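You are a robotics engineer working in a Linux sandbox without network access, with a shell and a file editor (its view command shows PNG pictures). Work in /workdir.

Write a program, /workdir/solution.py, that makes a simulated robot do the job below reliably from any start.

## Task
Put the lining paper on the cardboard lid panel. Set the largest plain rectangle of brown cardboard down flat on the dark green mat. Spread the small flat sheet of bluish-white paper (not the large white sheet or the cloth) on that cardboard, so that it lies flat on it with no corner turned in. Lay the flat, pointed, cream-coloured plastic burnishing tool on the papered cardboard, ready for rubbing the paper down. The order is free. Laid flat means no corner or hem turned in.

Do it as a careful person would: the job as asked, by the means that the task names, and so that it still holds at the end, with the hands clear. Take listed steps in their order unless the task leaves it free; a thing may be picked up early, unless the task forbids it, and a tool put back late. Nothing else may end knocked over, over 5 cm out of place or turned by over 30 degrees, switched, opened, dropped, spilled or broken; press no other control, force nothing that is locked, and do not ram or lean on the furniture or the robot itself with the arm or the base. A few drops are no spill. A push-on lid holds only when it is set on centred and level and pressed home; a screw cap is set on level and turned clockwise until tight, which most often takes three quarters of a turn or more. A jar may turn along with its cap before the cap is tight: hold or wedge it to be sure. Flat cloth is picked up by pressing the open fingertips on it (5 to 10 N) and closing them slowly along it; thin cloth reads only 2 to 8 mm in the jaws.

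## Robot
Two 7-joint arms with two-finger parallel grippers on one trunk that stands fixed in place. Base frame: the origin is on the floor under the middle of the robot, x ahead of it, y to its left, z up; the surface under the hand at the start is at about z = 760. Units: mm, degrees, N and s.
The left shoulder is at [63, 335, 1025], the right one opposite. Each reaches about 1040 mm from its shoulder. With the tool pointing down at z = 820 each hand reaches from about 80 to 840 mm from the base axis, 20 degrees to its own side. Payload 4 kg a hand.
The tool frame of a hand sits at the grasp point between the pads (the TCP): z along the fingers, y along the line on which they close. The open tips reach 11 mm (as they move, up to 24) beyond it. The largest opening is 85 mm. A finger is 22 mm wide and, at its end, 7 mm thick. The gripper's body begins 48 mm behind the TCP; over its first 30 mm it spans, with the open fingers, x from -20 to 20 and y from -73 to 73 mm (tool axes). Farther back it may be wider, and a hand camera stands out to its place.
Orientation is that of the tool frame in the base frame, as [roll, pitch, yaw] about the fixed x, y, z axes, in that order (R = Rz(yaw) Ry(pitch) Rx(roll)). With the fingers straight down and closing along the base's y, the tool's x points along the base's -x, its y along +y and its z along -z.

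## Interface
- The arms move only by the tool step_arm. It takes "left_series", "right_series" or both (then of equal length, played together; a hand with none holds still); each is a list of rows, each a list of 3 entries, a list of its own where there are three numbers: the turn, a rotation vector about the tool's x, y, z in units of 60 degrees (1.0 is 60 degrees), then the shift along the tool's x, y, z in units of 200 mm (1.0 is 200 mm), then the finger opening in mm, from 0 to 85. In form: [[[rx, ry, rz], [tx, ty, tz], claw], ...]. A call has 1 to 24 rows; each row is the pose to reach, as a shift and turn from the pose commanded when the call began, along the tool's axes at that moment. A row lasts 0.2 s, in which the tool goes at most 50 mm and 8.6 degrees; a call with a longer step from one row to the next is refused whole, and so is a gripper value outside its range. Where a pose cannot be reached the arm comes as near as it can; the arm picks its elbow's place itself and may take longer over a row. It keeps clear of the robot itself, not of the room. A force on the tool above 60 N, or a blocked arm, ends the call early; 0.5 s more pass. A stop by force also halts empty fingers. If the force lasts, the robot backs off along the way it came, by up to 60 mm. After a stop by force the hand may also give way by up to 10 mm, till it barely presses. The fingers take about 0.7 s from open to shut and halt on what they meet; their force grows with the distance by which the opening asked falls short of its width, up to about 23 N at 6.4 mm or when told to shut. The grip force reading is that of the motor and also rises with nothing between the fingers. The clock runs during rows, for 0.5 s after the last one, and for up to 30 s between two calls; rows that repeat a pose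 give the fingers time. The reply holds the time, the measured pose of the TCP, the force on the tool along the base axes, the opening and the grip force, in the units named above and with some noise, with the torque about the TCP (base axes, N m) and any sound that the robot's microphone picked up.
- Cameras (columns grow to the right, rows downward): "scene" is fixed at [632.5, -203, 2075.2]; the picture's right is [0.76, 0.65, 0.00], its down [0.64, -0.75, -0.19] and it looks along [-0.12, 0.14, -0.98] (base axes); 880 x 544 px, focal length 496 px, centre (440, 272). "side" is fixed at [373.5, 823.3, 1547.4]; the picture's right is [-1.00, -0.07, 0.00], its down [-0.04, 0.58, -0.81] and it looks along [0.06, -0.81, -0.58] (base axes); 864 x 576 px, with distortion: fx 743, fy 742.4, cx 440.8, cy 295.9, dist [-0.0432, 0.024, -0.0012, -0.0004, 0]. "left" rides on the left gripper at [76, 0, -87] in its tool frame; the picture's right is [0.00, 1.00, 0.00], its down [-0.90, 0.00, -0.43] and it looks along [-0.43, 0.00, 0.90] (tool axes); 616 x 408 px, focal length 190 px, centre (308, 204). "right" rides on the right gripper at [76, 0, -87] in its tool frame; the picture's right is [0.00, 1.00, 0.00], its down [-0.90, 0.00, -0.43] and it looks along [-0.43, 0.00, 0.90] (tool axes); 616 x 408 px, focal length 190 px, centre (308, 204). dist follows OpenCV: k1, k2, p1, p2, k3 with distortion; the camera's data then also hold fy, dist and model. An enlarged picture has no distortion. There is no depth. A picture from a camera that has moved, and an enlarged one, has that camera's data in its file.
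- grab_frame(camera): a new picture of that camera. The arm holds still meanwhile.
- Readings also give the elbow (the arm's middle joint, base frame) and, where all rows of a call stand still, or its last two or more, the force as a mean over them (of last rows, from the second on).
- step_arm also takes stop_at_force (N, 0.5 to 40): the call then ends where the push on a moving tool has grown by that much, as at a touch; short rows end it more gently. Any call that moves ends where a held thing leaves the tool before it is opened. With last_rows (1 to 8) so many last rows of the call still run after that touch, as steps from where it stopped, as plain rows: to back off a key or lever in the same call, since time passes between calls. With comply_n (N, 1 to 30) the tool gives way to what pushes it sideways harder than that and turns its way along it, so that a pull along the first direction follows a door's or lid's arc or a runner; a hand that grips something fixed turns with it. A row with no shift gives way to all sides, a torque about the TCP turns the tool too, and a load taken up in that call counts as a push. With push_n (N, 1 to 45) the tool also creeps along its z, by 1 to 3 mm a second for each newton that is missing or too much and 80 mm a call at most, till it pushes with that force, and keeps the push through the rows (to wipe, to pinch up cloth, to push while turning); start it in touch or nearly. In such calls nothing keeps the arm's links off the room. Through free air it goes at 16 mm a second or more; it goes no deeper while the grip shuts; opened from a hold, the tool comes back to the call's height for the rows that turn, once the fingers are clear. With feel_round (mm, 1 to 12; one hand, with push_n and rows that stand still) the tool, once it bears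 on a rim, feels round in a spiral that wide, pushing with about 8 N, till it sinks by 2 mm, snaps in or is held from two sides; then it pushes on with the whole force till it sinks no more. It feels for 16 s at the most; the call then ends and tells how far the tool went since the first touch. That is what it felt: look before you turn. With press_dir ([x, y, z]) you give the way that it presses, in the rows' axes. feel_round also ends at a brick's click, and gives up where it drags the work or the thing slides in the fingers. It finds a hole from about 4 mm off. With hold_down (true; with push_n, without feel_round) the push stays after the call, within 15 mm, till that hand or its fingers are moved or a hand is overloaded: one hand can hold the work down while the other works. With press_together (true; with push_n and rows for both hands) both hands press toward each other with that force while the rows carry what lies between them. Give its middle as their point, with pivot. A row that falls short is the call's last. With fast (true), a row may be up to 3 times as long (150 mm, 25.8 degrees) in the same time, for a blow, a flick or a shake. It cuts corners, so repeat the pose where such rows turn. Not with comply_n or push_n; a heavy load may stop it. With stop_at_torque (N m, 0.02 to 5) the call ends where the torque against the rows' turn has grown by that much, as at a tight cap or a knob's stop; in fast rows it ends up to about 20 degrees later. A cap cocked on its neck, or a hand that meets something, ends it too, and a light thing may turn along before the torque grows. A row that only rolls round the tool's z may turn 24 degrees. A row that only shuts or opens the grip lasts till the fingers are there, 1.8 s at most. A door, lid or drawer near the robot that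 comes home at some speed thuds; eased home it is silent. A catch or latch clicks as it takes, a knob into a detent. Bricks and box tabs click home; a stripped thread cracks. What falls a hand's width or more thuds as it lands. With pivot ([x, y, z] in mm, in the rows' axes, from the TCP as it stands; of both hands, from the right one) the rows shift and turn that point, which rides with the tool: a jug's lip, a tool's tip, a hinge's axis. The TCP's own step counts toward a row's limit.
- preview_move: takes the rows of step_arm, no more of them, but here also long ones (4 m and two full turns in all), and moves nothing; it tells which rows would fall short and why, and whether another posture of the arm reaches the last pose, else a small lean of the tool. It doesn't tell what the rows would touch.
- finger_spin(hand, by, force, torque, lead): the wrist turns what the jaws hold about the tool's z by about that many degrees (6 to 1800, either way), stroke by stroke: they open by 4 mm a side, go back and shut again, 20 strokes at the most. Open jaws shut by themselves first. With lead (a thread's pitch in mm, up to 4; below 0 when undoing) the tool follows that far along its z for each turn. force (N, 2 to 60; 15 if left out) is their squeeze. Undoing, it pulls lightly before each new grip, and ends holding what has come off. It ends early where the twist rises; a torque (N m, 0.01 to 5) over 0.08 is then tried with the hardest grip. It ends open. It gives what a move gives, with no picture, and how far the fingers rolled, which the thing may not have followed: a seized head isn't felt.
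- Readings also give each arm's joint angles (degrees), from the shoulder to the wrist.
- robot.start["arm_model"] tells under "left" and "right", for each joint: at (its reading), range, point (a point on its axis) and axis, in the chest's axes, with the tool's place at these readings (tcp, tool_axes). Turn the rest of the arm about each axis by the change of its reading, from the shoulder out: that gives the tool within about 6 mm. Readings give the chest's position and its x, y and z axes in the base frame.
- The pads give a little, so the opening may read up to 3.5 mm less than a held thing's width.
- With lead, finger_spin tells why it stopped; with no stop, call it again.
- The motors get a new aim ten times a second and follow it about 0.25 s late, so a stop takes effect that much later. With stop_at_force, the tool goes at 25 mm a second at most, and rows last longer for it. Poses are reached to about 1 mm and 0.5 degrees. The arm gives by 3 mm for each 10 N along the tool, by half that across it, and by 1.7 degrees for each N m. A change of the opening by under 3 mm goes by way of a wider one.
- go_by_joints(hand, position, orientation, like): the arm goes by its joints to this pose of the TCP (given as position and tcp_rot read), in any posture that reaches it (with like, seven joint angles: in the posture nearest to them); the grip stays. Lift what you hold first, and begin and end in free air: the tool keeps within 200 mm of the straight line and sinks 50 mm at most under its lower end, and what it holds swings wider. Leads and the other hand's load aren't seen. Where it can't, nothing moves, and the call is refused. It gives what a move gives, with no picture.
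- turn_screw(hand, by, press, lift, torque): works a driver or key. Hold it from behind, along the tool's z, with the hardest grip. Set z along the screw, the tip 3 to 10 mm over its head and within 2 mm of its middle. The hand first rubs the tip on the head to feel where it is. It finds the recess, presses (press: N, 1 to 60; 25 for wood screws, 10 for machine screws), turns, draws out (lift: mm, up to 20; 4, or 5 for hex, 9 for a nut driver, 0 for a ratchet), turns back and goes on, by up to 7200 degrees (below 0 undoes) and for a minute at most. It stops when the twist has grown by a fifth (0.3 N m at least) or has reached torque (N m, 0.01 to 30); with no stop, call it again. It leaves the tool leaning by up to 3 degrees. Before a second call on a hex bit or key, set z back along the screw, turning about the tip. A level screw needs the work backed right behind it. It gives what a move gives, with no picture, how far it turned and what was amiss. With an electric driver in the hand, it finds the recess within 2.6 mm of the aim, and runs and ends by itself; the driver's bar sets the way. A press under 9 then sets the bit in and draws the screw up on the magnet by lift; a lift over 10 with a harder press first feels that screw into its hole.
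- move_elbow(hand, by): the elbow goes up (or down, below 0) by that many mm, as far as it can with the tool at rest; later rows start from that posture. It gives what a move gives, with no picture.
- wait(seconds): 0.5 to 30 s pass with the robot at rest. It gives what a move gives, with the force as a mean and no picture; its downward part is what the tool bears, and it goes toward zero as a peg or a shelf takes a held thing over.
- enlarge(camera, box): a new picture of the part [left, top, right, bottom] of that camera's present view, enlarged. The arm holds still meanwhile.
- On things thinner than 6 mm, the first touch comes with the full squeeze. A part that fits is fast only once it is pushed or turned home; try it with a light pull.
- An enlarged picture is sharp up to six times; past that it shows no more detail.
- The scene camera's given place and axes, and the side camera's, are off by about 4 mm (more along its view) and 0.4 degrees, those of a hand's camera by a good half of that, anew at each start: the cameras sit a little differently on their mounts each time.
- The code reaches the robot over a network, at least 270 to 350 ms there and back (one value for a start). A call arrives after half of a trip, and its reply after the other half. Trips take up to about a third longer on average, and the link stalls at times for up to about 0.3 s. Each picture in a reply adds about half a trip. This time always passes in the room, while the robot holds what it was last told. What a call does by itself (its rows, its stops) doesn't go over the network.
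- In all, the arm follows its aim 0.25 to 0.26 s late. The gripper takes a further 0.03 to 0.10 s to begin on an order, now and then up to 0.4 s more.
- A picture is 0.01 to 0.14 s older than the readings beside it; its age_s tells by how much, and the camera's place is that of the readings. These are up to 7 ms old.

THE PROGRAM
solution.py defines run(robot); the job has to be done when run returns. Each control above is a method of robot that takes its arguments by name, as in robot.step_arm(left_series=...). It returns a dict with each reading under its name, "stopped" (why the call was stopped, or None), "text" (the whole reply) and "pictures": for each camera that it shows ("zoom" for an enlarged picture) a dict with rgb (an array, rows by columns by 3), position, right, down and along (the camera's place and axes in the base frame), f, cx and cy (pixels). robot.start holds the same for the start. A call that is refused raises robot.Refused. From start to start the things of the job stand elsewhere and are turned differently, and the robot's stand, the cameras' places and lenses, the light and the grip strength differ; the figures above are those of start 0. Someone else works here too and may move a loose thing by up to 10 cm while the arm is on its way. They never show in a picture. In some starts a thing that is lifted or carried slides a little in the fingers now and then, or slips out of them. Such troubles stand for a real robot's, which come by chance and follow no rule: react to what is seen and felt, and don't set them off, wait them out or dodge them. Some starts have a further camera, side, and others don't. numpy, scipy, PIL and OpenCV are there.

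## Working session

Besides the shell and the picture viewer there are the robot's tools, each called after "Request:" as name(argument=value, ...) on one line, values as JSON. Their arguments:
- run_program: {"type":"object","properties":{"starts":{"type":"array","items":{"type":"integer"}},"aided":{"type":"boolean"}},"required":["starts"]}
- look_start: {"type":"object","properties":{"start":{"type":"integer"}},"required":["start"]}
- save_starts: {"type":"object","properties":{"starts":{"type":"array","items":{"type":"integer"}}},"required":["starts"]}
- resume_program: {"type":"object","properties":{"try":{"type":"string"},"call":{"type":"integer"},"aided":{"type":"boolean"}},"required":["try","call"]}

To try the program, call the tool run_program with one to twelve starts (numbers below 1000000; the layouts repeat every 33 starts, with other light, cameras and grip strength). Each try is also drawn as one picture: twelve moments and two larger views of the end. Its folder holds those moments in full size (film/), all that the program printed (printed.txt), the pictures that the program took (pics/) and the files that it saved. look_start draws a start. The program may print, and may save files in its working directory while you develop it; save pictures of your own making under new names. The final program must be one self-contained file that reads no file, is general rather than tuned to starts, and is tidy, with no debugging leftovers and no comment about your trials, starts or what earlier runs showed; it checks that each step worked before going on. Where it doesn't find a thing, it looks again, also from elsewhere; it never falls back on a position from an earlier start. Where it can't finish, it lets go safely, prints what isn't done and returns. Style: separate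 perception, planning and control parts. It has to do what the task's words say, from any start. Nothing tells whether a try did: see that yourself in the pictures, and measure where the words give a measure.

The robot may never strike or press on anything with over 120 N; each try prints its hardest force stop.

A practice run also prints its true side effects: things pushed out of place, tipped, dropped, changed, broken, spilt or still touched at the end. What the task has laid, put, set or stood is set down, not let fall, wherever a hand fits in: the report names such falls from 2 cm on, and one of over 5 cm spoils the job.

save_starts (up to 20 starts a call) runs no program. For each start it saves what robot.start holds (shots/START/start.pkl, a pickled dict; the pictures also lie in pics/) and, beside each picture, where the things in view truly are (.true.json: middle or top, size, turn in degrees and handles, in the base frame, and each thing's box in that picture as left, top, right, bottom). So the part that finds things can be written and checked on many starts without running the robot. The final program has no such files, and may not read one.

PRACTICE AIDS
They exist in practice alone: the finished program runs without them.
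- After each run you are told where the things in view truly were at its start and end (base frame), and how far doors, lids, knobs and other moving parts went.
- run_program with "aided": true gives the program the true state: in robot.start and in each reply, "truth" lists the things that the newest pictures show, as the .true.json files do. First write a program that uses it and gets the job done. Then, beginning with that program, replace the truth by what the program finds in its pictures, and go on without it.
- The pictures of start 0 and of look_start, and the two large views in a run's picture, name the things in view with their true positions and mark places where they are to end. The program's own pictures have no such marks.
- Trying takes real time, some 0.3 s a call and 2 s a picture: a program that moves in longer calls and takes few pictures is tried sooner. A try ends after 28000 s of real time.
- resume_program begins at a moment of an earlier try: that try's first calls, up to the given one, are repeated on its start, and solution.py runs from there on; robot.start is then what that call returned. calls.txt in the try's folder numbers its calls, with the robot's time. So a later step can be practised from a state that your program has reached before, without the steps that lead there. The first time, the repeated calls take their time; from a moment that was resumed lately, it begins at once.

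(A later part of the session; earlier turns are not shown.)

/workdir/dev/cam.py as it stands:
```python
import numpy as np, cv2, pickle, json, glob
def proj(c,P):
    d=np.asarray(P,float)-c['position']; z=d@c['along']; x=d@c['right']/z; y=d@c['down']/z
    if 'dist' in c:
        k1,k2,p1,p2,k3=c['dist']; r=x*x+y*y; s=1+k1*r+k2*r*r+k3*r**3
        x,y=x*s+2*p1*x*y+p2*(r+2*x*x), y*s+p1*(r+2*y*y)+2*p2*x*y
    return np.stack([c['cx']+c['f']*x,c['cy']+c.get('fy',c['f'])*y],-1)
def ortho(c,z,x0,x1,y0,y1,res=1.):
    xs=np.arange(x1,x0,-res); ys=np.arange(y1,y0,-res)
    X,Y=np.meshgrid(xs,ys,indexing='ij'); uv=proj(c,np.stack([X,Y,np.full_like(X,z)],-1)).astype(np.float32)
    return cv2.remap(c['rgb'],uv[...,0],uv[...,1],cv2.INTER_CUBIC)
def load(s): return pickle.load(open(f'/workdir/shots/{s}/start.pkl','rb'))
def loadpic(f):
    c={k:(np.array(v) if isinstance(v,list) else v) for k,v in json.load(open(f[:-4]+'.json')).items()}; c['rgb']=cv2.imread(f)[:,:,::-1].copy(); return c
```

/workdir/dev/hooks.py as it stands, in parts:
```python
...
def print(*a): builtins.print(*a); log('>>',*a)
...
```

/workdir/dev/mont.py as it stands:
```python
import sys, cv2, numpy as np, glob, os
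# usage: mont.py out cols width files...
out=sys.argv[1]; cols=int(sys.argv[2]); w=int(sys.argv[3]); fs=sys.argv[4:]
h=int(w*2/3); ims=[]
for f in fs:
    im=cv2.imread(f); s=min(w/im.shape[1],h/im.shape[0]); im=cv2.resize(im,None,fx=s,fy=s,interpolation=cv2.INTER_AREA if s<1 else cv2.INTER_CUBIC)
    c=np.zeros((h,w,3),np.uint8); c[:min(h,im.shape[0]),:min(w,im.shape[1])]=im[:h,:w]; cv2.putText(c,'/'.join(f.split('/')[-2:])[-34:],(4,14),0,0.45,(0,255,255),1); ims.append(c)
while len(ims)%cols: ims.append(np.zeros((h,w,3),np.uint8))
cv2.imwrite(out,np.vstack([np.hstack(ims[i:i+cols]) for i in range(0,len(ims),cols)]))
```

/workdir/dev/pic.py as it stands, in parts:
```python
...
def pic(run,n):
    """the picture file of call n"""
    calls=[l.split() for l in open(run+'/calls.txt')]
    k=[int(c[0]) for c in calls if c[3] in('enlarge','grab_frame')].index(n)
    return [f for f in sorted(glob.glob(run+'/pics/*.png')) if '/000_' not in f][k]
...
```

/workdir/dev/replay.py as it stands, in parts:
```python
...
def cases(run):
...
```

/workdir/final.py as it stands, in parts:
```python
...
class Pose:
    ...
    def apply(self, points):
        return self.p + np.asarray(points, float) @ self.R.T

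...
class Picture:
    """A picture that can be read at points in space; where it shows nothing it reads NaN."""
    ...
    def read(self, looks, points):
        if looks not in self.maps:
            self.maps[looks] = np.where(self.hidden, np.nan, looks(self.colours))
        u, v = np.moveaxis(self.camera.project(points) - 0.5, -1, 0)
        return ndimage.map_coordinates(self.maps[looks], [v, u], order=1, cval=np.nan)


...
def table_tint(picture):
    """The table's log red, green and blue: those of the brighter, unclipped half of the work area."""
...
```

```bash
cd /workdir && for s in 20 25 4 27; do echo "=== $s"; awk '/FAULT/{f=1} f' runs/016_start$s/log.txt | grep -E "FAULT|>>|SEE|STOP|scoop|slide" | cut -c1-170 | head -50; done; ls runs/016_start28/pics | sed -n '55,90p' | tr '\n' ' '
```

```text
=== 20
FAULT {'in': 'lay_paper', 'call': 1, 'share': 0.95, 'n': 1, 'done': True}
>> Trouble: the right hand was stopped: stopped in row 3 (right hand): what was held has left the fingers.
  99 SEE mat ['right'] sup=[0.0, 0.0] None  TRUE [879.0, -64.0, 764.0] -90.0 0 None
  100 SEE mat ['left'] sup=[0.73, 0.73, 0.46, 0.45] [865.7 -57.1 762.5] yaw=90.8 tilt=0.0 err=[-13.3   6.9  -1.5] dyaw=0.8 
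  102 SEE panel ['right'] sup=[0.42, 0.42, 0.42, 0.42] None  TRUE [861.0, -107.0, 767.0] -90.0 0 None
  103 SEE panel ['left'] sup=[0.9, 0.9, 0.36] [ 852.6 -105.   767. ] yaw=89.3 tilt=0.0 err=[-8.4  2.   0. ] dyaw=-0.7 
  105 SEE paper ['right'] sup=[0.45, 0.45] None  TRUE [833.0, -56.0, 769.0] None None [[914.0, -8.0, 769.0], [803.0, 33.0, 769.0], [753.0, -104.0, 768.0], [863.0, -145.0,
  106 SEE paper ['left'] sup=[1.0, 1.0] [824.5 -53.7 769.2] yaw=69.4 tilt=0.0 err=[-8.5  2.3  0.2] dyaw=0.0 
  106 SEE burnisher ['right'] sup=[] None  TRUE [499.0, -376.0, 764.0] 79.0 0 None
  107 SEE burnisher ['left'] sup=[1.0, 1.0, 0.84, 0.85] [ 491.5 -376.6  764.5] yaw=79.0 tilt=0.0 err=[-6.7  3.8  0.5] dyaw=-0.0 
  112 SEE paper ['right'] sup=[1.0, 1.0] [833.2 -55.9 769.2] yaw=69.6 tilt=0.0 err=[0.2 0.1 0.2] dyaw=0.0 
  114 SEE paper ['right'] sup=[1.0, 1.0] [833.  -55.6 769.2] yaw=69.7 tilt=0.0 err=[0.  0.4 0.2] dyaw=0.0 
115 r slide/drag t=207 p=[835.  -55.8 804.3] rot=[-180.  -30.   20.] w=70.2 gf=0.1 F=[0.5, 0.5, -0.9] q=[17. 65. -6. 50.  8. 35. -4.] el=[ 427. -222. 1199.]
116 r drag/touch_down t=210 p=[836.4 -56.7 788.9] rot=[-180.  -30.   20.] w=70.2 gf=0.4 F=[0.2, 0.5, 0.9] q=[17. 66. -6. 50.  8. 34. -4.] el=[ 432. -224. 1192.] STOP stop
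120 r spread_paper_on_panel/slide t=216 p=[ 775.3 -167.5  974.1] rot=[-180.  -30.   40.] w=69.9 gf=0.0 F=[-0.4, 0.2, -1.5] q=[ -6.  48. -26.  59.   6.  50.  28.] el=[ 365
  122 SEE panel ['right'] sup=[1.0, 1.0] [ 861.3 -107.2  767. ] yaw=89.6 tilt=0.0 err=[ 0.3 -0.2  0. ] dyaw=-0.4 
  123 SEE paper ['right'] sup=[1.0, 1.0] [ 849.  -103.8  769.2] yaw=89.4 tilt=0.0 err=[-0.   0.2  0.2] dyaw=0.0 
  125 SEE burnisher ['right'] sup=[1.0, 1.0, 0.81, 0.81] [ 498.1 -379.3  764.5] yaw=79.0 tilt=0.0 err=[-0.1  1.1  0.5] dyaw=-0.0 
  131 SEE burnisher ['right'] sup=[1.0, 1.0, 0.47, 0.82, 0.81, 0.59] [ 498.5 -377.9  764.5] yaw=79.0 tilt=0.0 err=[0.4 2.5 0.5] dyaw=-0.0 
  133 SEE burnisher ['right'] sup=[0.72, 0.76, 0.57, 0.57] [ 498.8 -378.5  764.5] yaw=79.1 tilt=0.0 err=[0.7 2.  0.5] dyaw=0.1 
135 r move_burnisher/touch_down t=238 p=[ 496.8 -385.7  783.8] rot=[-180.  -35.   79.] w=49.8 gf=0.0 F=[0.1, 0.1, 0.1] q=[-50.  53. -32. 102. -12.  41. 116.] el=[ 268. -5
141 r move_burnisher/touch_down t=253 p=[ 846.7 -106.5  795.4] rot=[180. -35.  50.] w=23.3 gf=25.6 F=[-0.1, 0.0, 0.9] q=[  1.  70. -19.  45. -10.  41.  53.] el=[ 454. -32
  146 SEE panel ['right'] sup=[1.0, 1.0] [ 861.4 -107.4  767. ] yaw=89.5 tilt=0.0 err=[0.4 0.6 0. ] dyaw=-0.5 
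  147 SEE paper ['right'] sup=[1.0, 1.0] [ 846.7 -105.2  769.2] yaw=89.5 tilt=0.0 err=[-0.3 -0.2  0.2] dyaw=0.0 
  148 SEE burnisher ['right'] sup=[1.0, 1.0, 0.52, 0.79, 0.82, 0.55] [ 850.4 -100.6  774. ] yaw=50.2 tilt=0.0 err=[0.2 0.9 1. ] dyaw=0.2 
>> Done: the panel is on the mat, the paper on the panel and the burnisher on the paper.
=== 25
FAULT {'in': 'lay_paper', 'call': 1, 'share': 0.5, 'n': 1, 'done': True}
>> Trouble: the right hand was stopped: stopped in row 3 (right hand): what was held has left the fingers.
  92 SEE mat ['right'] sup=[0.0, 0.35, 0.0, 0.31, 0.32, 0.0] None  TRUE [829.0, -14.0, 764.0] -90.0 0 None
  93 SEE mat ['left'] sup=[0.72, 0.72, 0.42, 0.42] [821.6  -6.4 762.5] yaw=90.8 tilt=0.0 err=[-7.4  7.6 -1.5] dyaw=0.8 
  95 SEE panel ['right'] sup=[0.48, 0.48, 0.48, 0.48] None  TRUE [807.0, -55.0, 767.0] -91.0 0 None
  96 SEE panel ['left'] sup=[0.81, 0.81, 0.3] [802.5 -52.8 767. ] yaw=89.5 tilt=0.0 err=[-4.5  2.2  0. ] dyaw=0.5 
  97 SEE paper ['right'] sup=[0.84, 0.84] [743.5  82.  769.2] yaw=83.5 tilt=0.0 err=[3.5 4.  1.2] dyaw=0.0 
  97 SEE burnisher ['right'] sup=[] None  TRUE [447.0, -367.0, 764.0] -107.0 0 None
  99 SEE burnisher ['left'] sup=[0.66, 0.65, 0.65, 0.66, 0.7, 0.66, 0.65, 0.7] [ 447.3 -357.7  764.5] yaw=-106.9 tilt=0.0 err=[-1.   5.   0.5] dyaw=0.1 
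  104 SEE paper ['right'] sup=[1.0, 1.0] [738.1  79.3 765.2] yaw=83.4 tilt=0.0 err=[-1.9  1.3 -2.8] dyaw=0.0 
  106 SEE paper ['right'] sup=[1.0, 1.0] [737.8  78.9 769.2] yaw=83.5 tilt=0.0 err=[-2.2  0.9  1.2] dyaw=0.0 
107 r slide/drag t=210 p=[737.5  80.2 801.7] rot=[-180.  -30.   32.] w=70.0 gf=0.2 F=[0.7, 0.1, -0.5] q=[ 25.  62. -13.  60.  20.  30. -11.] el=[ 396. -179. 1227.]
108 r drag/touch_down t=213 p=[737.9  80.2 788.7] rot=[-180.  -30.   32.] w=70.0 gf=0.4 F=[-0.1, 0.5, 0.8] q=[ 26.  63. -13.  60.  20.  29. -11.] el=[ 398. -176. 1220.] S
112 r spread_paper_on_panel/slide t=220 p=[ 724.1 -113.2  973.8] rot=[-180.  -30.   37.] w=69.9 gf=0.1 F=[0.3, 0.4, 0.1] q=[ -4.  42. -31.  72.  14.  42.  14.] el=[ 336. 
  114 SEE panel ['right'] sup=[1.0, 1.0] [807.1 -57.1 767. ] yaw=89.7 tilt=0.0 err=[-1.9  0.9  0. ] dyaw=-0.3 
  115 SEE paper ['right'] sup=[1.0, 1.0] [802.2 -52.8 769.2] yaw=87.2 tilt=0.0 err=[-2.8  1.2  0.2] dyaw=0.0 
  117 SEE burnisher ['right'] sup=[1.0, 1.0, 0.81, 0.77] [ 445.8 -361.3  764.5] yaw=-107.3 tilt=0.0 err=[-2.6  1.4  0.5] dyaw=-0.3 
  123 SEE burnisher ['right'] sup=[1.0, 1.0, 0.46, 0.73, 0.71, 0.59] [ 450.2 -362.7  764.5] yaw=-107.2 tilt=0.0 err=[1.8 0.  0.5] dyaw=-0.2 
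  125 SEE burnisher ['right'] sup=[0.8, 0.8, 0.65, 0.66] [ 450.4 -361.6  764.5] yaw=-107.3 tilt=0.0 err=[2.1 1.1 0.5] dyaw=-0.3 
127 r move_burnisher/touch_down t=241 p=[ 446.6 -360.2  783.7] rot=[-180.  -25. -108.] w=50.5 gf=0.1 F=[0.2, 0.0, 0.6] q=[  19.   42.    9.  109.   23.   44. -137.] el=[ 
133 r move_burnisher/touch_down t=259 p=[801.6 -53.4 795.9] rot=[-180.  -25.   48.] w=23.1 gf=37.6 F=[0.3, 0.2, -0.2] q=[  4.  71. -38.  44.  27.  50.  23.] el=[ 455. -30
  138 SEE panel ['right'] sup=[1.0, 1.0] [807.3 -56.8 767. ] yaw=89.7 tilt=0.0 err=[-1.7  1.2  0. ] dyaw=-0.3 
  139 SEE paper ['right'] sup=[1.0, 1.0] [802.5 -52.7 769.2] yaw=87.3 tilt=0.0 err=[-2.5  1.3  0.2] dyaw=0.0 
  140 SEE burnisher ['right'] sup=[1.0, 1.0, 0.77, 0.66] [801.3 -49.1 774. ] yaw=50.0 tilt=0.0 err=[-0.8  2.3  1. ] dyaw=-0.0 
>> Done: the panel is on the mat, the paper on the panel and the burnisher on the paper.
=== 4
FAULT {'in': 'lay_paper', 'call': 1, 'share': 0.15, 'n': 1, 'done': True}
>> Trouble: the right hand was stopped: stopped in row 3 (right hand): what was held has left the fingers.
  91 SEE mat ['right'] sup=[0.31, 0.36, 0.0, 0.0, 0.31, 0.34, 0.0, 0.0] None  TRUE [829.0, -64.0, 764.0] -90.0 0 None
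  92 SEE mat ['left'] sup=[0.74, 0.74, 0.43, 0.42] [823.  -56.7 762.5] yaw=90.9 tilt=0.0 err=[-6.   7.3 -1.5] dyaw=0.9 
  93 SEE panel ['right'] sup=[0.0] None  TRUE [810.0, -108.0, 767.0] -90.0 0 None
  94 SEE panel ['left'] sup=[1.0, 1.0] [ 807.  -106.1  767. ] yaw=89.3 tilt=0.0 err=[-3.   1.9  0. ] dyaw=-0.7 
  94 SEE paper ['right'] sup=[] None  TRUE [615.0, 47.0, 766.0] None None [[707.0, 34.0, 768.0], [609.0, 130.0, 801.0], [522.0, 62.0, 763.0], [621.0, -46.0, 760.0]]
  95 SEE paper ['left'] sup=[0.0] None  TRUE [615.0, 47.0, 766.0] None None [[707.0, 34.0, 768.0], [609.0, 130.0, 801.0], [522.0, 62.0, 763.0], [621.0, -46.0, 760.0]]
  97 SEE paper ['scene'] sup=[0.31, 0.23, 0.25, 0.3, 0.28, 0.0] None  TRUE [615.0, 47.0, 766.0] None None [[707.0, 34.0, 768.0], [609.0, 130.0, 801.0], [522.0, 62.0, 763.
  98 SEE paper ['right'] sup=[0.0] None  TRUE [615.0, 47.0, 766.0] None None [[707.0, 34.0, 768.0], [609.0, 130.0, 801.0], [522.0, 62.0, 763.0], [621.0, -46.0, 760.0]]
  100 SEE paper ['left'] sup=[0.0, 0.32, 0.32, 0.32] None  TRUE [615.0, 47.0, 766.0] None None [[707.0, 34.0, 768.0], [609.0, 130.0, 801.0], [522.0, 62.0, 763.0], [621.0,
  102 SEE paper ['scene'] sup=[0.5, 0.5, 0.39, 0.5, 0.5, 0.26] None  TRUE [615.0, 47.0, 766.0] None None [[707.0, 34.0, 768.0], [609.0, 130.0, 801.0], [522.0, 62.0, 763.0
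  103 SEE paper ['right'] sup=[0.0] None  TRUE [615.0, 47.0, 766.0] None None [[707.0, 34.0, 768.0], [609.0, 130.0, 801.0], [522.0, 62.0, 763.0], [621.0, -46.0, 760.0]]
  104 SEE paper ['left'] sup=[0.0] None  TRUE [615.0, 47.0, 766.0] None None [[707.0, 34.0, 768.0], [609.0, 130.0, 801.0], [522.0, 62.0, 763.0], [621.0, -46.0, 760.0]]
  106 SEE paper ['scene'] sup=[0.54, 0.54, 0.54, 0.54] None  TRUE [615.0, 47.0, 766.0] None None [[707.0, 34.0, 768.0], [609.0, 130.0, 801.0], [522.0, 62.0, 763.0], [621.
  106 SEE burnisher ['right'] sup=[] None  TRUE [416.0, -385.0, 764.0] -146.0 0 None
  107 SEE burnisher ['left'] sup=[0.0, 0.0] None  TRUE [416.0, -385.0, 764.0] -146.0 0 None
  108 SEE burnisher ['scene'] sup=[0.97, 0.97, 0.71, 0.71] [ 420.6 -376.3  764.5] yaw=-146.2 tilt=0.0 err=[0.8 6.2 0.5] dyaw=-0.2 
  111 SEE paper ['right'] sup=[] None  TRUE [615.0, 47.0, 766.0] None None [[707.0, 34.0, 768.0], [609.0, 130.0, 801.0], [522.0, 62.0, 763.0], [621.0, -46.0, 760.0]]
  112 SEE paper ['left'] sup=[0.0] None  TRUE [615.0, 47.0, 766.0] None None [[707.0, 34.0, 768.0], [609.0, 130.0, 801.0], [522.0, 62.0, 763.0], [621.0, -46.0, 760.0]]
  113 SEE paper ['scene'] sup=[0.3, 0.31, 0.27] None  TRUE [615.0, 47.0, 766.0] None None [[707.0, 34.0, 768.0], [609.0, 130.0, 801.0], [522.0, 62.0, 763.0], [621.0, -46.
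  114 SEE paper ['right'] sup=[0.0] None  TRUE [615.0, 47.0, 766.0] None None [[707.0, 34.0, 768.0], [609.0, 130.0, 801.0], [522.0, 62.0, 763.0], [621.0, -46.0, 760.0]]
  116 SEE paper ['left'] sup=[0.0, 0.32, 0.32, 0.32] None  TRUE [615.0, 47.0, 766.0] None None [[707.0, 34.0, 768.0], [609.0, 130.0, 801.0], [522.0, 62.0, 763.0], [621.0,
  118 SEE paper ['scene'] sup=[0.5, 0.5, 0.39, 0.5, 0.5, 0.26] None  TRUE [615.0, 47.0, 766.0] None None [[707.0, 34.0, 768.0], [609.0, 130.0, 801.0], [522.0, 62.0, 763.0
  119 SEE paper ['right'] sup=[0.0] None  TRUE [615.0, 47.0, 766.0] None None [[707.0, 34.0, 768.0], [609.0, 130.0, 801.0], [522.0, 62.0, 763.0], [621.0, -46.0, 760.0]]
  120 SEE paper ['left'] sup=[0.0] None  TRUE [615.0, 47.0, 766.0] None None [[707.0, 34.0, 768.0], [609.0, 130.0, 801.0], [522.0, 62.0, 763.0], [621.0, -46.0, 760.0]]
  122 SEE paper ['scene'] sup=[0.54, 0.54, 0.54, 0.54] None  TRUE [615.0, 47.0, 766.0] None None [[707.0, 34.0, 768.0], [609.0, 130.0, 801.0], [522.0, 62.0, 763.0], [621.
  130 SEE paper ['right'] sup=[0.68, 0.68, 0.68, 0.68] None  TRUE [615.0, 47.0, 766.0] None None [[707.0, 34.0, 768.0], [609.0, 130.0, 801.0], [522.0, 62.0, 763.0], [621.
  132 SEE paper ['left'] sup=[0.49, 0.49] None  TRUE [615.0, 47.0, 766.0] None None [[707.0, 34.0, 768.0], [609.0, 130.0, 801.0], [522.0, 62.0, 763.0], [621.0, -46.0, 760
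  133 SEE paper ['scene'] sup=[0.86, 0.88] [612.7  51.9 760.2] yaw=132.8 tilt=0.0 err=[-2.3  4.9 -5.8] dyaw=0.0 
  136 SEE paper ['right'] sup=[0.89, 0.9] [615.2  47.7 760.2] yaw=132.1 tilt=0.0 err=[ 0.2  0.7 -5.8] dyaw=0.0 
  143 SEE burnisher ['right'] sup=[0.0, 0.0] None  TRUE [416.0, -385.0, 764.0] -146.0 0 None
  144 SEE burnisher ['left'] sup=[1.0, 1.0, 0.44, 0.95, 0.95, 0.63] [ 415.9 -379.5  764.5] yaw=-145.2 tilt=0.0 err=[-3.8  2.9  0.5] dyaw=0.8 
  146 SEE paper ['right'] sup=[0.74, 0.81] [614.2  49.5 760.2] yaw=132.2 tilt=0.0 err=[-0.8  2.5 -5.8] dyaw=0.0 
148 r drag/touch_down t=247 p=[625.9  37.7 778.1] rot=[-180.    0.  -48.] w=70.0 gf=0.0 F=[-1.0, 0.4, 0.7] q=[ 36.  65.  11.  47. -11.  68. -76.] el=[ 369. -106. 1203.] S
  154 SEE paper ['right'] sup=[0.95, 0.98, 0.0] [270.8 257.7 760.2] yaw=2.9 tilt=0.0 err=[-1.2 -0.3  1.2] dyaw=0.0 
159 r scoop_up/travel t=278 p=[311.  188.2 999.5] rot=[-100.   -0.    0.] w=30.5 gf=0.1 F=[0.7, 0.7, 0.1] q=[ 27.  40. -17. 128.  52. -64. -93.] el=[ 301. -214. 1349.]
160 r spread_paper_on_panel/scoop_up t=281 p=[227.9 173.5 827.9] rot=[-126.    0.    0.] w=30.5 gf=0.0 F=[0.1, 0.4, 0.0] q=[ 47.  46. -12. 133.  30. -48. -83.] el=[ 268. 
161 r spread_paper_on_panel/scoop_up t=284 p=[229.4 173.4 775.3] rot=[-126.    0.    0.] w=30.5 gf=0.1 F=[-0.3, 0.6, 0.3] q=[ 49.  55.  -9. 132.  29. -55. -78.] el=[ 293.
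162 r spread_paper_on_panel/scoop_up t=286 p=[227.7 203.3 773.3] rot=[-126.    0.    1.] w=30.5 gf=0.0 F=[0.0, -0.5, 0.1] q=[ 50.  55. -11. 127.  28. -51. -79.] el=[ 283.
163 r spread_paper_on_panel/scoop_up t=290 p=[228.5 198.7 805.5] rot=[-105.   -0.    0.] w=30.5 gf=0.0 F=[0.6, 0.2, 0.9] q=[ 44.  70. -11. 131.  37. -84. -69.] el=[ 346. 
164 r spread_paper_on_panel/scoop_up t=292 p=[228.7 195.1 791. ] rot=[-105.   -0.    0.] w=1.7 gf=45.0 F=[0.1, 0.7, 0.1] q=[ 44.  72. -10. 130.  38. -85. -68.] el=[ 348. 
165 r scoop_up/grip t=293 p=[228.4 194.8 791.8] rot=[-105.   -0.    0.] w=1.7 gf=44.5 F=[-0.5, 0.2, 0.7] q=[ 44.  72. -10. 130.  38. -85. -68.] el=[ 348.  -58. 1158.]
166 r scoop_up/shift t=295 p=[226.9 196.3 891.4] rot=[-105.   -0.    0.] w=1.7 gf=44.6 F=[0.0, 0.3, 0.2] q=[ 43.  54. -13. 136.  35. -76. -76.] el=[ 309.  -99. 1274.]
167 r spread_paper_on_panel/scoop_up t=297 p=[ 301.6  211.9 1021.2] rot=[-100.    0.    0.] w=1.7 gf=44.8 F=[0.0, -0.2, 0.8] q=[ 32.  36. -16. 126.  50. -60. -99.] el=[ 2
168 r spread_paper_on_panel/scoop_up t=300 p=[ 550.3  140.7 1020.3] rot=[-100.   -0.  -44.] w=1.7 gf=44.5 F=[-0.2, 0.8, 0.4] q=[ 38.  37.  -5. 120.   3. -57. -88.] el=[ 2
  169 SEE panel ['left'] sup=[0.73, 0.73] [ 807.1 -106.7  767. ] yaw=89.3 tilt=0.0 err=[-2.9  1.3  0. ] dyaw=-0.7 
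174 r slip_out/touch_down t=316 p=[753.1 -62.6 803.3] rot=[-128.    0.  -93.] w=40.1 gf=0.1 F=[-0.2, 0.4, 0.6] q=[ 39.  57.  13.  89. -68. -21. -55.] el=[ 338. -108. 1250
  180 SEE panel ['right'] sup=[1.0, 1.0] [ 809.7 -108.9  767. ] yaw=89.7 tilt=0.0 err=[-1.3 -0.9  0. ] dyaw=-0.3 
  181 SEE paper ['right'] sup=[1.0, 1.0] [ 805.3 -110.7  769.2] yaw=89.6 tilt=0.0 err=[-0.7 -0.7  0.2] dyaw=0.0 
=== 27
FAULT {'in': 'move_burnisher', 'call': 9, 'share': 0.5, 'n': 9, 'done': True}
>> Trouble: the right hand was stopped: stopped in row 3 (right hand): what was held has left the fingers.
  114 SEE mat ['right'] sup=[0.53, 0.62, 0.31, 0.32] [771.   -7.2 762.5] yaw=90.3 tilt=0.0 err=[-8.   6.8 -1.5] dyaw=0.3 
  115 SEE panel ['right'] sup=[0.92, 0.92] [762.1 -47.  767. ] yaw=90.2 tilt=0.0 err=[0.1 2.  0. ] dyaw=0.2 
  116 SEE paper ['right'] sup=[1.0, 1.0] [764.4 -48.1 769.2] yaw=86.4 tilt=0.0 err=[-0.6  1.9  0.2] dyaw=0.0 
  117 SEE burnisher ['right'] sup=[0.7, 0.7, 0.34, 0.53, 0.53, 0.43] [ 533.4 -131.8  764.5] yaw=113.5 tilt=0.0 err=[-0.4  1.4  0.5] dyaw=-0.5 
  119 SEE burnisher ['right'] sup=[1.0, 1.0, 0.76, 0.77] [ 535.  -132.2  764.5] yaw=113.8 tilt=0.0 err=[1.2 0.9 0.5] dyaw=-0.2 
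  125 SEE burnisher ['right'] sup=[1.0, 1.0, 0.47, 0.77, 0.77, 0.57] [ 534.7 -135.3  764.5] yaw=113.8 tilt=0.0 err=[ 0.9 -2.2  0.5] dyaw=-0.2 
  127 SEE burnisher ['right'] sup=[0.83, 0.83, 0.46, 0.76, 0.8, 0.57] [ 534.5 -135.   764.5] yaw=113.9 tilt=0.0 err=[ 0.7 -1.9  0.5] dyaw=-0.1 
129 r move_burnisher/touch_down t=256 p=[ 537.  -130.7  783.6] rot=[180. -25. -66.] w=49.8 gf=0.1 F=[1.4, 0.7, 1.3] q=[ 57.  53.  35.  89.  -4.  47. -97.] el=[ 253.  -48.
135 r move_burnisher/touch_down t=272 p=[761.7 -48.9 797.6] rot=[-180.  -25.   47.] w=23.2 gf=40.5 F=[0.4, 0.6, 0.6] q=[ 12.  61. -11.  58.  -5.  40.  35.] el=[ 422. -257
  140 SEE panel ['right'] sup=[1.0, 1.0] [763.9 -47.6 767. ] yaw=90.1 tilt=0.0 err=[1.9 1.4 0. ] dyaw=0.1 
  141 SEE paper ['right'] sup=[1.0, 1.0] [765.1 -48.8 769.2] yaw=86.8 tilt=0.0 err=[2.1 1.2 0.2] dyaw=0.0 
  142 SEE burnisher ['right'] sup=[0.82, 1.0, 0.49, 1.0, 0.81, 0.53] [761.8 -50.7 774. ] yaw=-132.9 tilt=0.0 err=[ 1.8 -0.   1. ] dyaw=0.1 
>> Done: the panel is on the mat, the paper on the panel and the burnisher on the paper.
065_scene.json 065_scene.png 066_zoom.json 066_zoom.png 069_zoom.json 069_zoom.png 079_zoom.json 079_zoom.png 080_zoom.json 080_zoom.png 099_zoom.json 099_zoom.png 113_zoom.json 113_zoom.png 114_zoom.json 114_zoom.png 116_zoom.json 116_zoom.png 117_right.json 117_right.png 118_left.json 118_left.png 119_scene.json 119_scene.png 122_zoom.json 122_zoom.png 124_zoom.json 124_zoom.png 137_right.json 137_right.png 138_left.json 138_left.png 139_scene.json 139_scene.png 140_zoom.json 140_zoom.png 
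```

View /workdir/runs/016_start28/film.png

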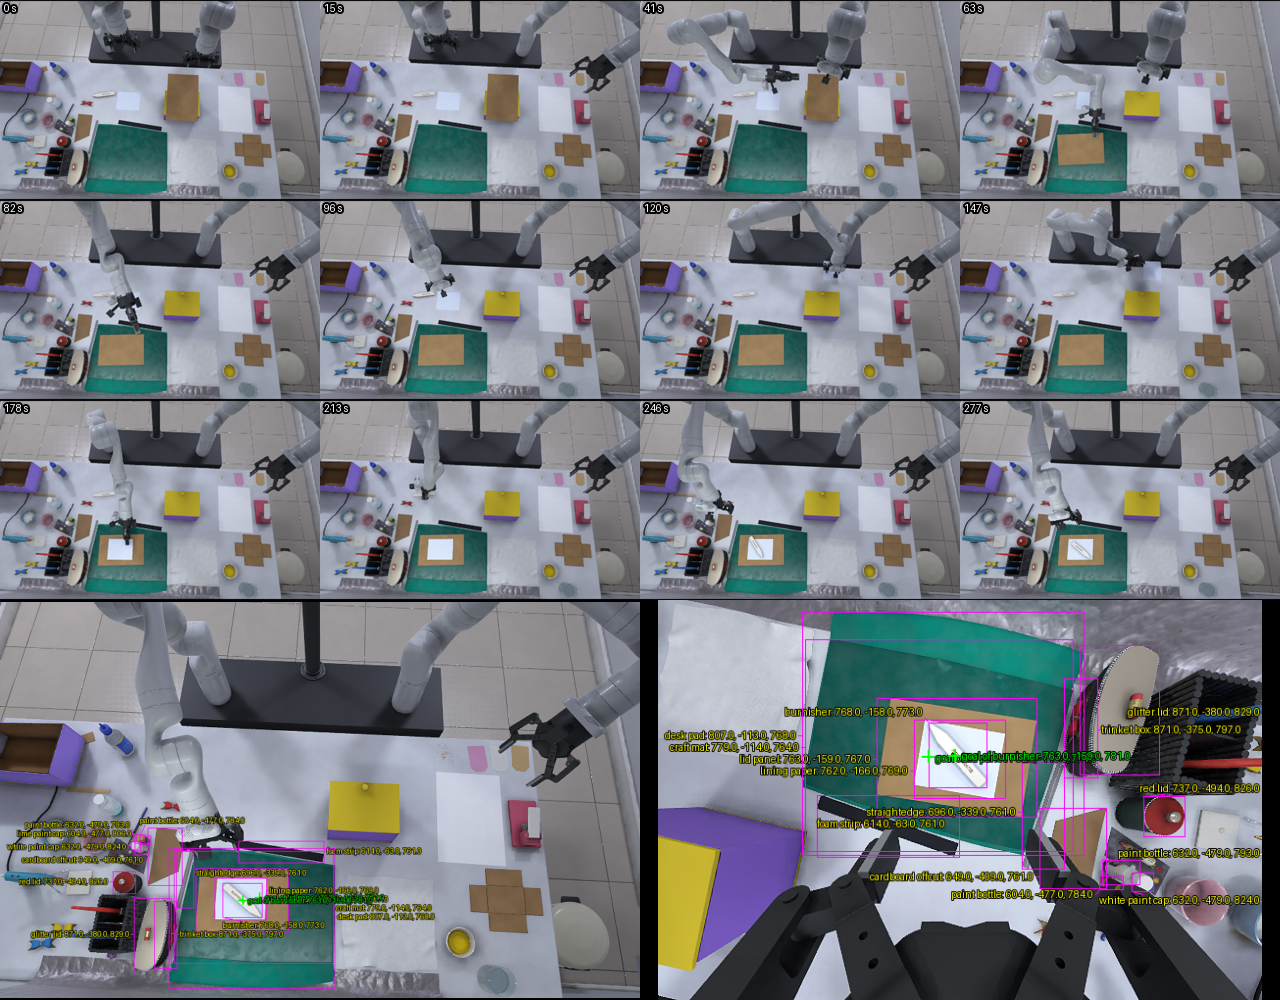

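```bash
cd /workdir && cat dev/replay.py; cat dev/pic.py; cat dev/maps.py; cat dev/show.py; ls runs/016_start28/pics | sed -n '80,110p' | tr '\n' ' '
```

```text
"""replay the close-up measurements of recorded runs with the present perception"""
import sys,re,types,glob,json; sys.path[:0]=['/workdir','/workdir/dev']
from final import *
from cam import loadpic
from pic import pic
np.set_printoptions(precision=1,suppress=True,linewidth=170)
TH={t.name:t for t in STACK}
num=lambda s:np.array([float(x) for x in s.replace(',',' ').split()])
def cases(run):
    arms={}; out=[]; mount=Pose([76,0,-87],np.array([[0,1,0],[-.9,0,-.43],[-.43,0,.9]]).T)
    for h in('left','right'):
        c=Camera(loadpic(f'{run}/pics/000_{h}.png')).pose; p=Pose(c.p+[-76,0,-87],downward(0))
        p=c@mount.inverse()
        arms[h]=types.SimpleNamespace(hand=h,pose=p,opening=85,joint_points=[SHOULDER[h],SHOULDER[h]+[30,0,415],wrist_of(p),p.p])
    A0=list(arms.values())
    for l in open(run+'/log.txt'):
        m=re.match(r'(\d+) ([lr]) .*p=\[(.*?)\] rot=\[(.*?)\] w=(\S+).*el=\[(.*?)\]',l)
        if m:
            h={'l':'left','r':'right'}[m[2]]; p=Pose(num(m[3]),Rotation.from_euler('xyz',num(m[4]),degrees=True).as_matrix())
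            arms[h]=types.SimpleNamespace(hand=h,pose=p,opening=float(m[5]),joint_points=[SHOULDER[h],num(m[6]),wrist_of(p),p.p])
        m=re.match(r" +(\d+) SEE (\w+) (\[.*?\]) sup=(\[.*?\]) (?:\[(.*?)\] yaw=(\S+))?",l)
        if m: out.append(dict(n=int(m[1]),th=TH[m[2]],cams=eval(m[3]),sup=max(eval(m[4]),default=0),pose=Pose(num(m[5]),yawed(float(m[6]))) if m[5] else None,arms=list(arms.values())))
    return A0,out
def edge_of(run):
    m=re.search(r'EDGE.*-> \[ *(\S+)',open(run+'/log.txt').read()); return Pose([float(m[1]),0,760])
def main(run,names):
    A0,C=cases(run); tints={n:table_tint(Picture(n,loadpic(f'{run}/pics/000_{n}.png'),(0,0,0),A0)) for n in('left','right','scene')}
    calls={int(l.split()[0]):l.split()[3] for l in open(run+'/calls.txt')}; o={k:[] for k in names}; last=None
    for c in C:
        th=c['th']
        if c['n']==last or calls[c['n']]!='enlarge' or len(c['cams'])>1: continue
        last=c['n']
        if th.name not in names: continue
        d=loadpic(pic(run,c['n'])); P=Picture(c['cams'][0],d,tints[c['cams'][0]],c['arms'])
        if c['pose']: g=c['pose'].p
        else:
            r=P.camera.rays(4); r=r[r.shape[0]//2,r.shape[1]//2]; g=P.camera.pose.p+r*(766-P.camera.pose.p[2])/r[2]
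        area=np.repeat(g[:2],2)+(th.radius+60)*np.array([-1,1,-1,1])
        p,s=locate(th,Pose(g+[4,-3,0],yawed(c['pose'].yaw+2) if c['pose'] else np.eye(3)),[P],not(th is PANEL and g[2]>790),edge_of(run))
        e=f"/{np.linalg.norm(p.p-g):.0f}" if c['pose'] and p else ''
        if c['pose'] is None: o[th.name].append(f"(#{c['n']} {s:.2f}"+(f" {p.p[:2].round()}" if s>.5 else '')+")")
        else: o[th.name].append((f"#{c['n']}!" if s<.8 or e not in('/0','/1') else '')+f"{s:.2f}"+(e if e not in('/0','/1') else ''))
    for k in names: print(run[-11:],k[:3],*o[k],flush=True)
if __name__=='__main__':
    for r in sys.argv[2:]: main(r,sys.argv[1].split(','))
import glob,sys
def pic(run,n):
    """the picture file of call n"""
    calls=[l.split() for l in open(run+'/calls.txt')]
    k=[int(c[0]) for c in calls if c[3] in('enlarge','grab_frame')].index(n)
    return [f for f in sorted(glob.glob(run+'/pics/*.png')) if '/000_' not in f][k]
if __name__=='__main__':
    for a in sys.argv[1:]:
        r,n=a.split(':'); r=glob.glob(f'/workdir/runs/{r.replace("_","_start")}')[0]
        for m in n.split(','): print(pic(r,int(m)))
import sys; sys.path[:0]=['/workdir','/workdir/dev']
from final import *
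from cam import loadpic
from pic import pic
def tint(run,name):
    d=loadpic(f'{run}/pics/000_{name}.png'); return table_tint(Picture(name,d,(0,0,0),[]))
if __name__=='__main__':
    out=[]
    for a in sys.argv[1:]:
        run,n,cam,th=a.split(':'); run='/workdir/runs/'+run.replace('_','_start'); d=loadpic(pic(run,int(n))); t=tint(run,cam); c=Colours(d['rgb'],t)
        looks={'m':MAT,'p':PANEL,'w':PAPER,'b':BURNISHER}[th].looks
        g=lambda x,lo,hi: np.repeat((ramp(x,lo,hi)*255).astype(np.uint8)[...,None],3,2)
        ims=[d['rgb'][:,:,::-1],g(looks(c),0,1),g(c.blue,-.2,.3) if th in'wb' else g(c.blue,-1.2,1.8),g(c.green,-.2,.2) if th in 'wb' else g(c.green,0,1)]
        out.append(np.hstack([cv2.resize(i,(360,240),interpolation=cv2.INTER_AREA) for i in ims])); h,w=d['rgb'].shape[:2]; print(a,np.round(t,3),np.percentile(d['rgb'].reshape(-1,3),90,axis=0))
    cv2.imwrite('/tmp/m.png',np.vstack(out))
import sys; sys.path[:0]=['/workdir','/workdir/dev']
from replay import *
out=[]
for a in sys.argv[1:]:
    run,n=a.split(':'); run='/workdir/runs/'+run.replace('_','_start'); n=int(n)
    A0,C=cases(run); c=[c for c in C if c['n']==n][0]; cam=c['cams'][-1]; th=c['th']
    t=table_tint(Picture(cam,loadpic(f'{run}/pics/000_{cam}.png'),(0,0,0),A0)); d=loadpic(pic(run,n)); P=Picture(cam,d,t,c['arms'])
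    if c['pose']: g=c['pose'].p
    else:
        r=P.camera.rays(4); r=r[r.shape[0]//2,r.shape[1]//2]; g=P.camera.pose.p+r*(766-P.camera.pose.p[2])/r[2]
    area=np.repeat(g[:2],2)+(th.radius+60)*np.array([-1,1,-1,1]); p,s=locate(th,Pose(g+[4,-3,0],yawed(c['pose'].yaw+2) if c['pose'] else np.eye(3)),[P],not(th is PANEL and g[2]>790),edge_of(run))
    im=d['rgb'][:,:,::-1].copy(); im[P.hidden]=im[P.hidden]//2+[0,0,80]
    for q,col in((c['pose'],(0,255,0)),(p,(0,0,255))):
        if q: cv2.polylines(im,[np.clip(P.camera.project(q.apply(th.corners)),-5000,5000).astype(np.int32)],True,col,1)
    v=votes_for(th,P,grid_over(area,2.5,g[2]),2.5); v=np.repeat(((np.nan_to_num(v)+.5)*255).clip(0,255).astype(np.uint8)[::-1,::-1,None],3,2)
    out.append(np.hstack([cv2.resize(im,(480,320),interpolation=cv2.INTER_AREA),cv2.resize(v,(320,320))])); print(a,cam,c['pose'] and c['pose'].p,p and p.p,round(s,2))
if len(out)%2: out.append(out[0]*0)
cv2.imwrite('/tmp/m.png',np.vstack([np.hstack(out[i:i+2]) for i in range(0,len(out),2)]))
122_zoom.png 124_zoom.json 124_zoom.png 137_right.json 137_right.png 138_left.json 138_left.png 139_scene.json 139_scene.png 140_zoom.json 140_zoom.png 141_zoom.json 141_zoom.png 142_zoom.json 142_zoom.png 143_zoom.json 143_zoom.png 144_zoom.json 144_zoom.png 145_zoom.json 145_zoom.png 146_zoom.json 146_zoom.png 147_zoom.json 147_zoom.png 148_zoom.json 148_zoom.png 150_zoom.json 150_zoom.png 151_zoom.json 151_zoom.png 
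```

```bash
cd /workdir && P=runs/016_start28/pics; python3 dev/mont.py /tmp/m.png 3 520 $P/137_right.png $P/138_left.png $P/139_scene.png $P/143_zoom.png $P/144_zoom.png $P/146_zoom.png $P/147_zoom.png $P/148_zoom.png $P/150_zoom.png
```

```text
(no output)
```

View /tmp/m.png

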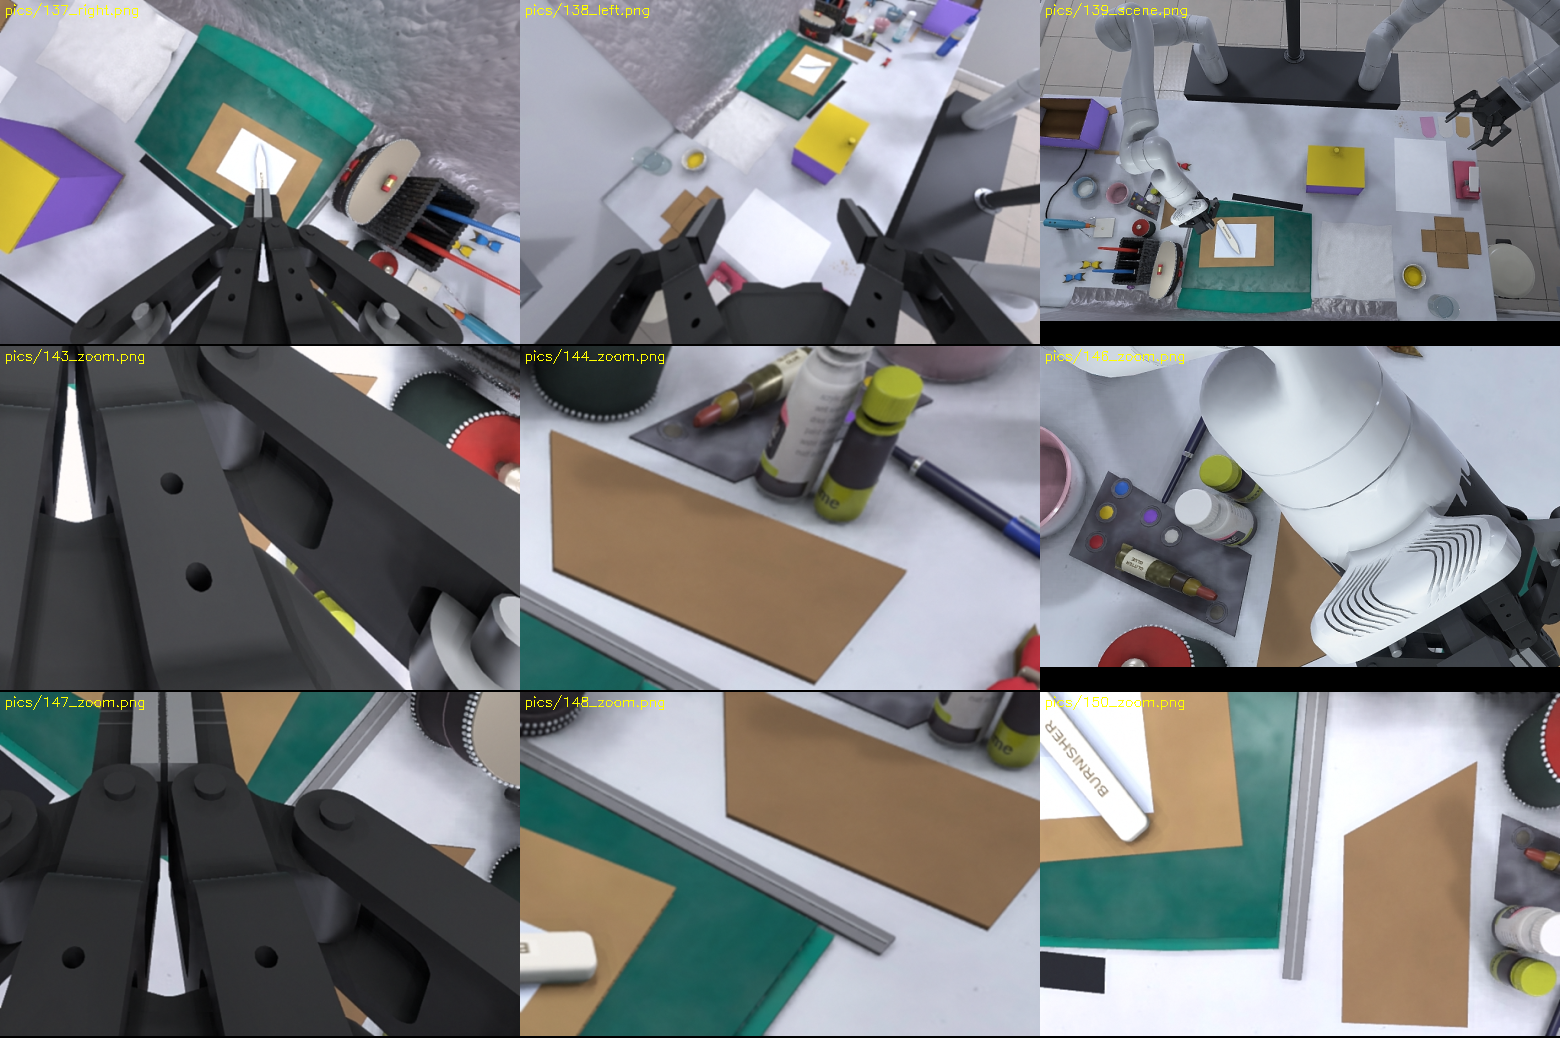

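```bash
cd /workdir && cat > dev/inner.py <<'E'
import sys; sys.path[:0]=['/workdir','/workdir/dev']
from replay import *
for run in sys.argv[2:]:
    A0,C=cases(run); tints={n:table_tint(Picture(n,loadpic(f'{run}/pics/000_{n}.png'),(0,0,0),A0)) for n in('left','right','scene')}
    calls={int(l.split()[0]):l.split()[3] for l in open(run+'/calls.txt')}; o=[]; last=None
    for c in C:
        th=c['th']
        if c['n']==last or calls[c['n']]!='enlarge' or len(c['cams'])>1: continue
        last=c['n']
        if th.name!=sys.argv[1] or not c['pose']: continue
        d=loadpic(pic(run,c['n'])); P=Picture(c['cams'][0],d,tints[c['cams'][0]],c['arms'])
        pts=c['pose'].apply(th.rim*[.9,.6,0])
        v=np.nanmean(P.read(th.looks,pts)); b=np.nanmedian(P.read(lambda c:c.blue,pts))
        o.append(f"{c['cams'][0][0]}{v:.2f}({b:.2f})"+(f"#{c['n']}" if v<.7 else ''))
    print(run[-11:],*o,flush=True)
E
(python3 dev/inner.py burnisher runs/014_* runs/016_start28 > /tmp/a.txt 2>&1 &  python3 dev/inner.py burnisher runs/015_* runs/016_start{15,16,17,20,25,27,4} > /tmp/b.txt 2>&1; wait); cat /tmp/a.txt /tmp/b.txt
```

```text
014_start33 r1.00(-0.12) s1.00(-0.12) r1.00(-0.12) r1.00(-0.12) r1.00(-0.12) r1.00(-0.11)
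014_start34 r1.00(-0.13) l1.00(-0.12) r1.00(-0.12) r1.00(-0.13) r1.00(-0.12) r1.00(-0.11)
014_start35 r1.00(-0.12) r1.00(-0.10) l1.00(-0.11) r1.00(-0.12) r1.00(-0.12) r0.93(-0.14) r1.00(-0.13)
014_start36 r1.00(-0.12) l1.00(-0.12) r1.00(-0.12) r1.00(-0.12) r0.92(-0.12) r1.00(-0.12)
014_start37 r1.00(-0.12) l1.00(-0.12) r1.00(-0.12) r1.00(-0.12) r1.00(-0.12) r1.00(-0.13)
014_start38 r1.00(-0.12) l1.00(-0.11) r1.00(-0.12) r1.00(-0.12) r1.00(-0.12) r1.00(-0.14)
014_start39 r1.00(-0.12) r0.93(-0.11) r1.00(-0.12) r1.00(-0.12) r1.00(-0.12) r0.94(-0.07)
014_start40 r1.00(-0.13) r0.89(-0.13) r0.89(-0.13) r0.89(-0.13) r1.00(-0.13) r1.00(-0.13) r1.00(-0.13) r1.00(-0.12) r1.00(-0.12) r1.00(-0.12) l1.00(-0.12) r1.00(-0.12) r1.00(-0.12) r1.00(-0.12) r1.00(-0.15)
014_start41 r1.00(-0.12) r1.00(-0.12) r1.00(-0.12) r1.00(-0.12) r1.00(-0.12) r1.00(-0.09)
014_start42 r1.00(-0.12) r1.00(-0.11) r1.00(-0.12) r1.00(-0.12) r1.00(-0.12) r1.00(-0.13)
014_start43 r1.00(-0.12) r1.00(-0.12) r1.00(-0.12) r1.00(-0.12) r1.00(-0.12) r1.00(-0.11)
014_start44 r1.00(-0.13) r1.00(-0.12) r1.00(-0.13) r1.00(-0.13) r1.00(-0.13) r1.00(-0.10)
016_start28 r1.00(-0.12) r1.00(-0.12) r1.00(-0.12) r1.00(-0.12) r1.00(-0.12) l0.54(-0.01)#122 r1.00(-0.12) r1.00(-0.13) r1.00(-0.13) r1.00(-0.12)
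015_start45 r1.00(-0.12) l1.00(-0.12) r1.00(-0.12) r1.00(-0.12) r1.00(-0.12) r1.00(-0.12)
015_start46 r1.00(-0.10) s1.00(-0.03) r1.00(-0.10) r1.00(-0.10) r1.00(-0.10) r1.00(-0.08)
015_start51 r1.00(-0.12) r1.00(-0.12) r1.00(-0.12) r1.00(-0.12) r1.00(-0.12) r1.00(-0.20)
015_start52 r1.00(-0.10) l0.99(-0.10) r1.00(-0.10) r1.00(-0.10) r1.00(-0.10) r1.00(-0.09)
015_start54 r1.00(-0.12) l1.00(-0.12) r1.00(-0.12) r1.00(-0.12) r1.00(-0.12) r0.98(-0.11)
015_start55 s1.00(-0.11) r1.00(-0.11) r1.00(-0.11) r1.00(-0.11) r0.95(-0.09)
015_start56 r1.00(-0.13) r1.00(-0.12) r1.00(-0.13) r1.00(-0.13) r1.00(-0.13) r1.00(-0.10)
015_start57 r1.00(-0.12) l1.00(-0.12) r1.00(-0.12) r1.00(-0.12) r0.88(-0.12) r1.00(-0.12) r1.00(-0.12) r1.00(-0.12) r0.87(-0.12) r1.00(-0.12) r1.00(-0.12) r1.00(-0.12) r0.89(-0.12) r1.00(-0.12) r1.00(-0.12) r1.00(-0.12) r0.92(-0.12) r1.00(-0.12) r1.00(-0.12) r1.00(-0.12) r0.96(-0.12) r1.00(-0.12) r1.00(-0.12) r1.00(-0.12) r0.90(-0.12) r1.00(-0.12) r1.00(-0.12) r1.00(-0.12) r0.92(-0.12) r1.00(-0.12) r1.00(-0.12) r1.00(-0.12) r0.85(-0.12) r1.00(-0.12) r1.00(-0.12) r1.00(-0.12) r0.87(-0.12) r1.00(-0.12) r1.00(-0.12) r1.00(-0.12) r0.97(-0.12) r1.00(-0.12) r1.00(-0.12) r1.00(-0.12) r0.96(-0.12) r1.00(-0.12) r1.00(-0.12) r1.00(-0.12) r0.88(-0.12) r1.00(-0.12) r1.00(-0.12) r1.00(-0.12) r0.87(-0.12) r1.00(-0.12) r1.00(-0.12) r1.00(-0.12) r1.00(-0.12) r1.00(-0.14)
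015_start62 r1.00(-0.13) r1.00(-0.13) r1.00(-0.13) r1.00(-0.13) r1.00(-0.13) r1.00(-0.12) r1.00(-0.11) r1.00(-0.12) r1.00(-0.12) r1.00(-0.12) r1.00(-0.11)
015_start63 r1.00(-0.12) s1.00(-0.12) r1.00(-0.12) r1.00(-0.12) r1.00(-0.12) r1.00(-0.09)
015_start64 r1.00(-0.12) l1.00(-0.11) r1.00(-0.12) r1.00(-0.12) r1.00(-0.12) r1.00(-0.11)
015_start65 r1.00(-0.11) l0.98(-0.12) r1.00(-0.11) r1.00(-0.11) r1.00(-0.11) r1.00(-0.11)
016_start15 r1.00(-0.13) l1.00(-0.12) l1.00(-0.12) r1.00(-0.12) r1.00(-0.13) r1.00(-0.13) r1.00(-0.14)
016_start16 r1.00(-0.12) s1.00(-0.12) l1.00(-0.12) l1.00(-0.12) r1.00(-0.12) r1.00(-0.13) r1.00(-0.13) r1.00(-0.11)
016_start17 r1.00(-0.11) s1.00(-0.11) l1.00(-0.11) r1.00(-0.11) r1.00(-0.11) r1.00(-0.11) r1.00(-0.09)
016_start20 r1.00(-0.11) l1.00(-0.10) l1.00(-0.10) r1.00(-0.11) r1.00(-0.11) r1.00(-0.11) r1.00(-0.03)
016_start25 r1.00(-0.12) s1.00(-0.12) l1.00(-0.12) r1.00(-0.12) r1.00(-0.12) r1.00(-0.12) r1.00(-0.11)
016_start27 r1.00(-0.12) r0.99(-0.12) r1.00(-0.12) r1.00(-0.12) r1.00(-0.12) r1.00(-0.13) r1.00(-0.14) r1.00(-0.13) r1.00(-0.14) r1.00(-0.14)
/016_start4 r1.00(-0.12) l1.00(-0.12) s1.00(-0.12) l1.00(-0.12) r1.00(-0.12) r1.00(-0.12) r1.00(-0.13) r1.00(-0.13)
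```

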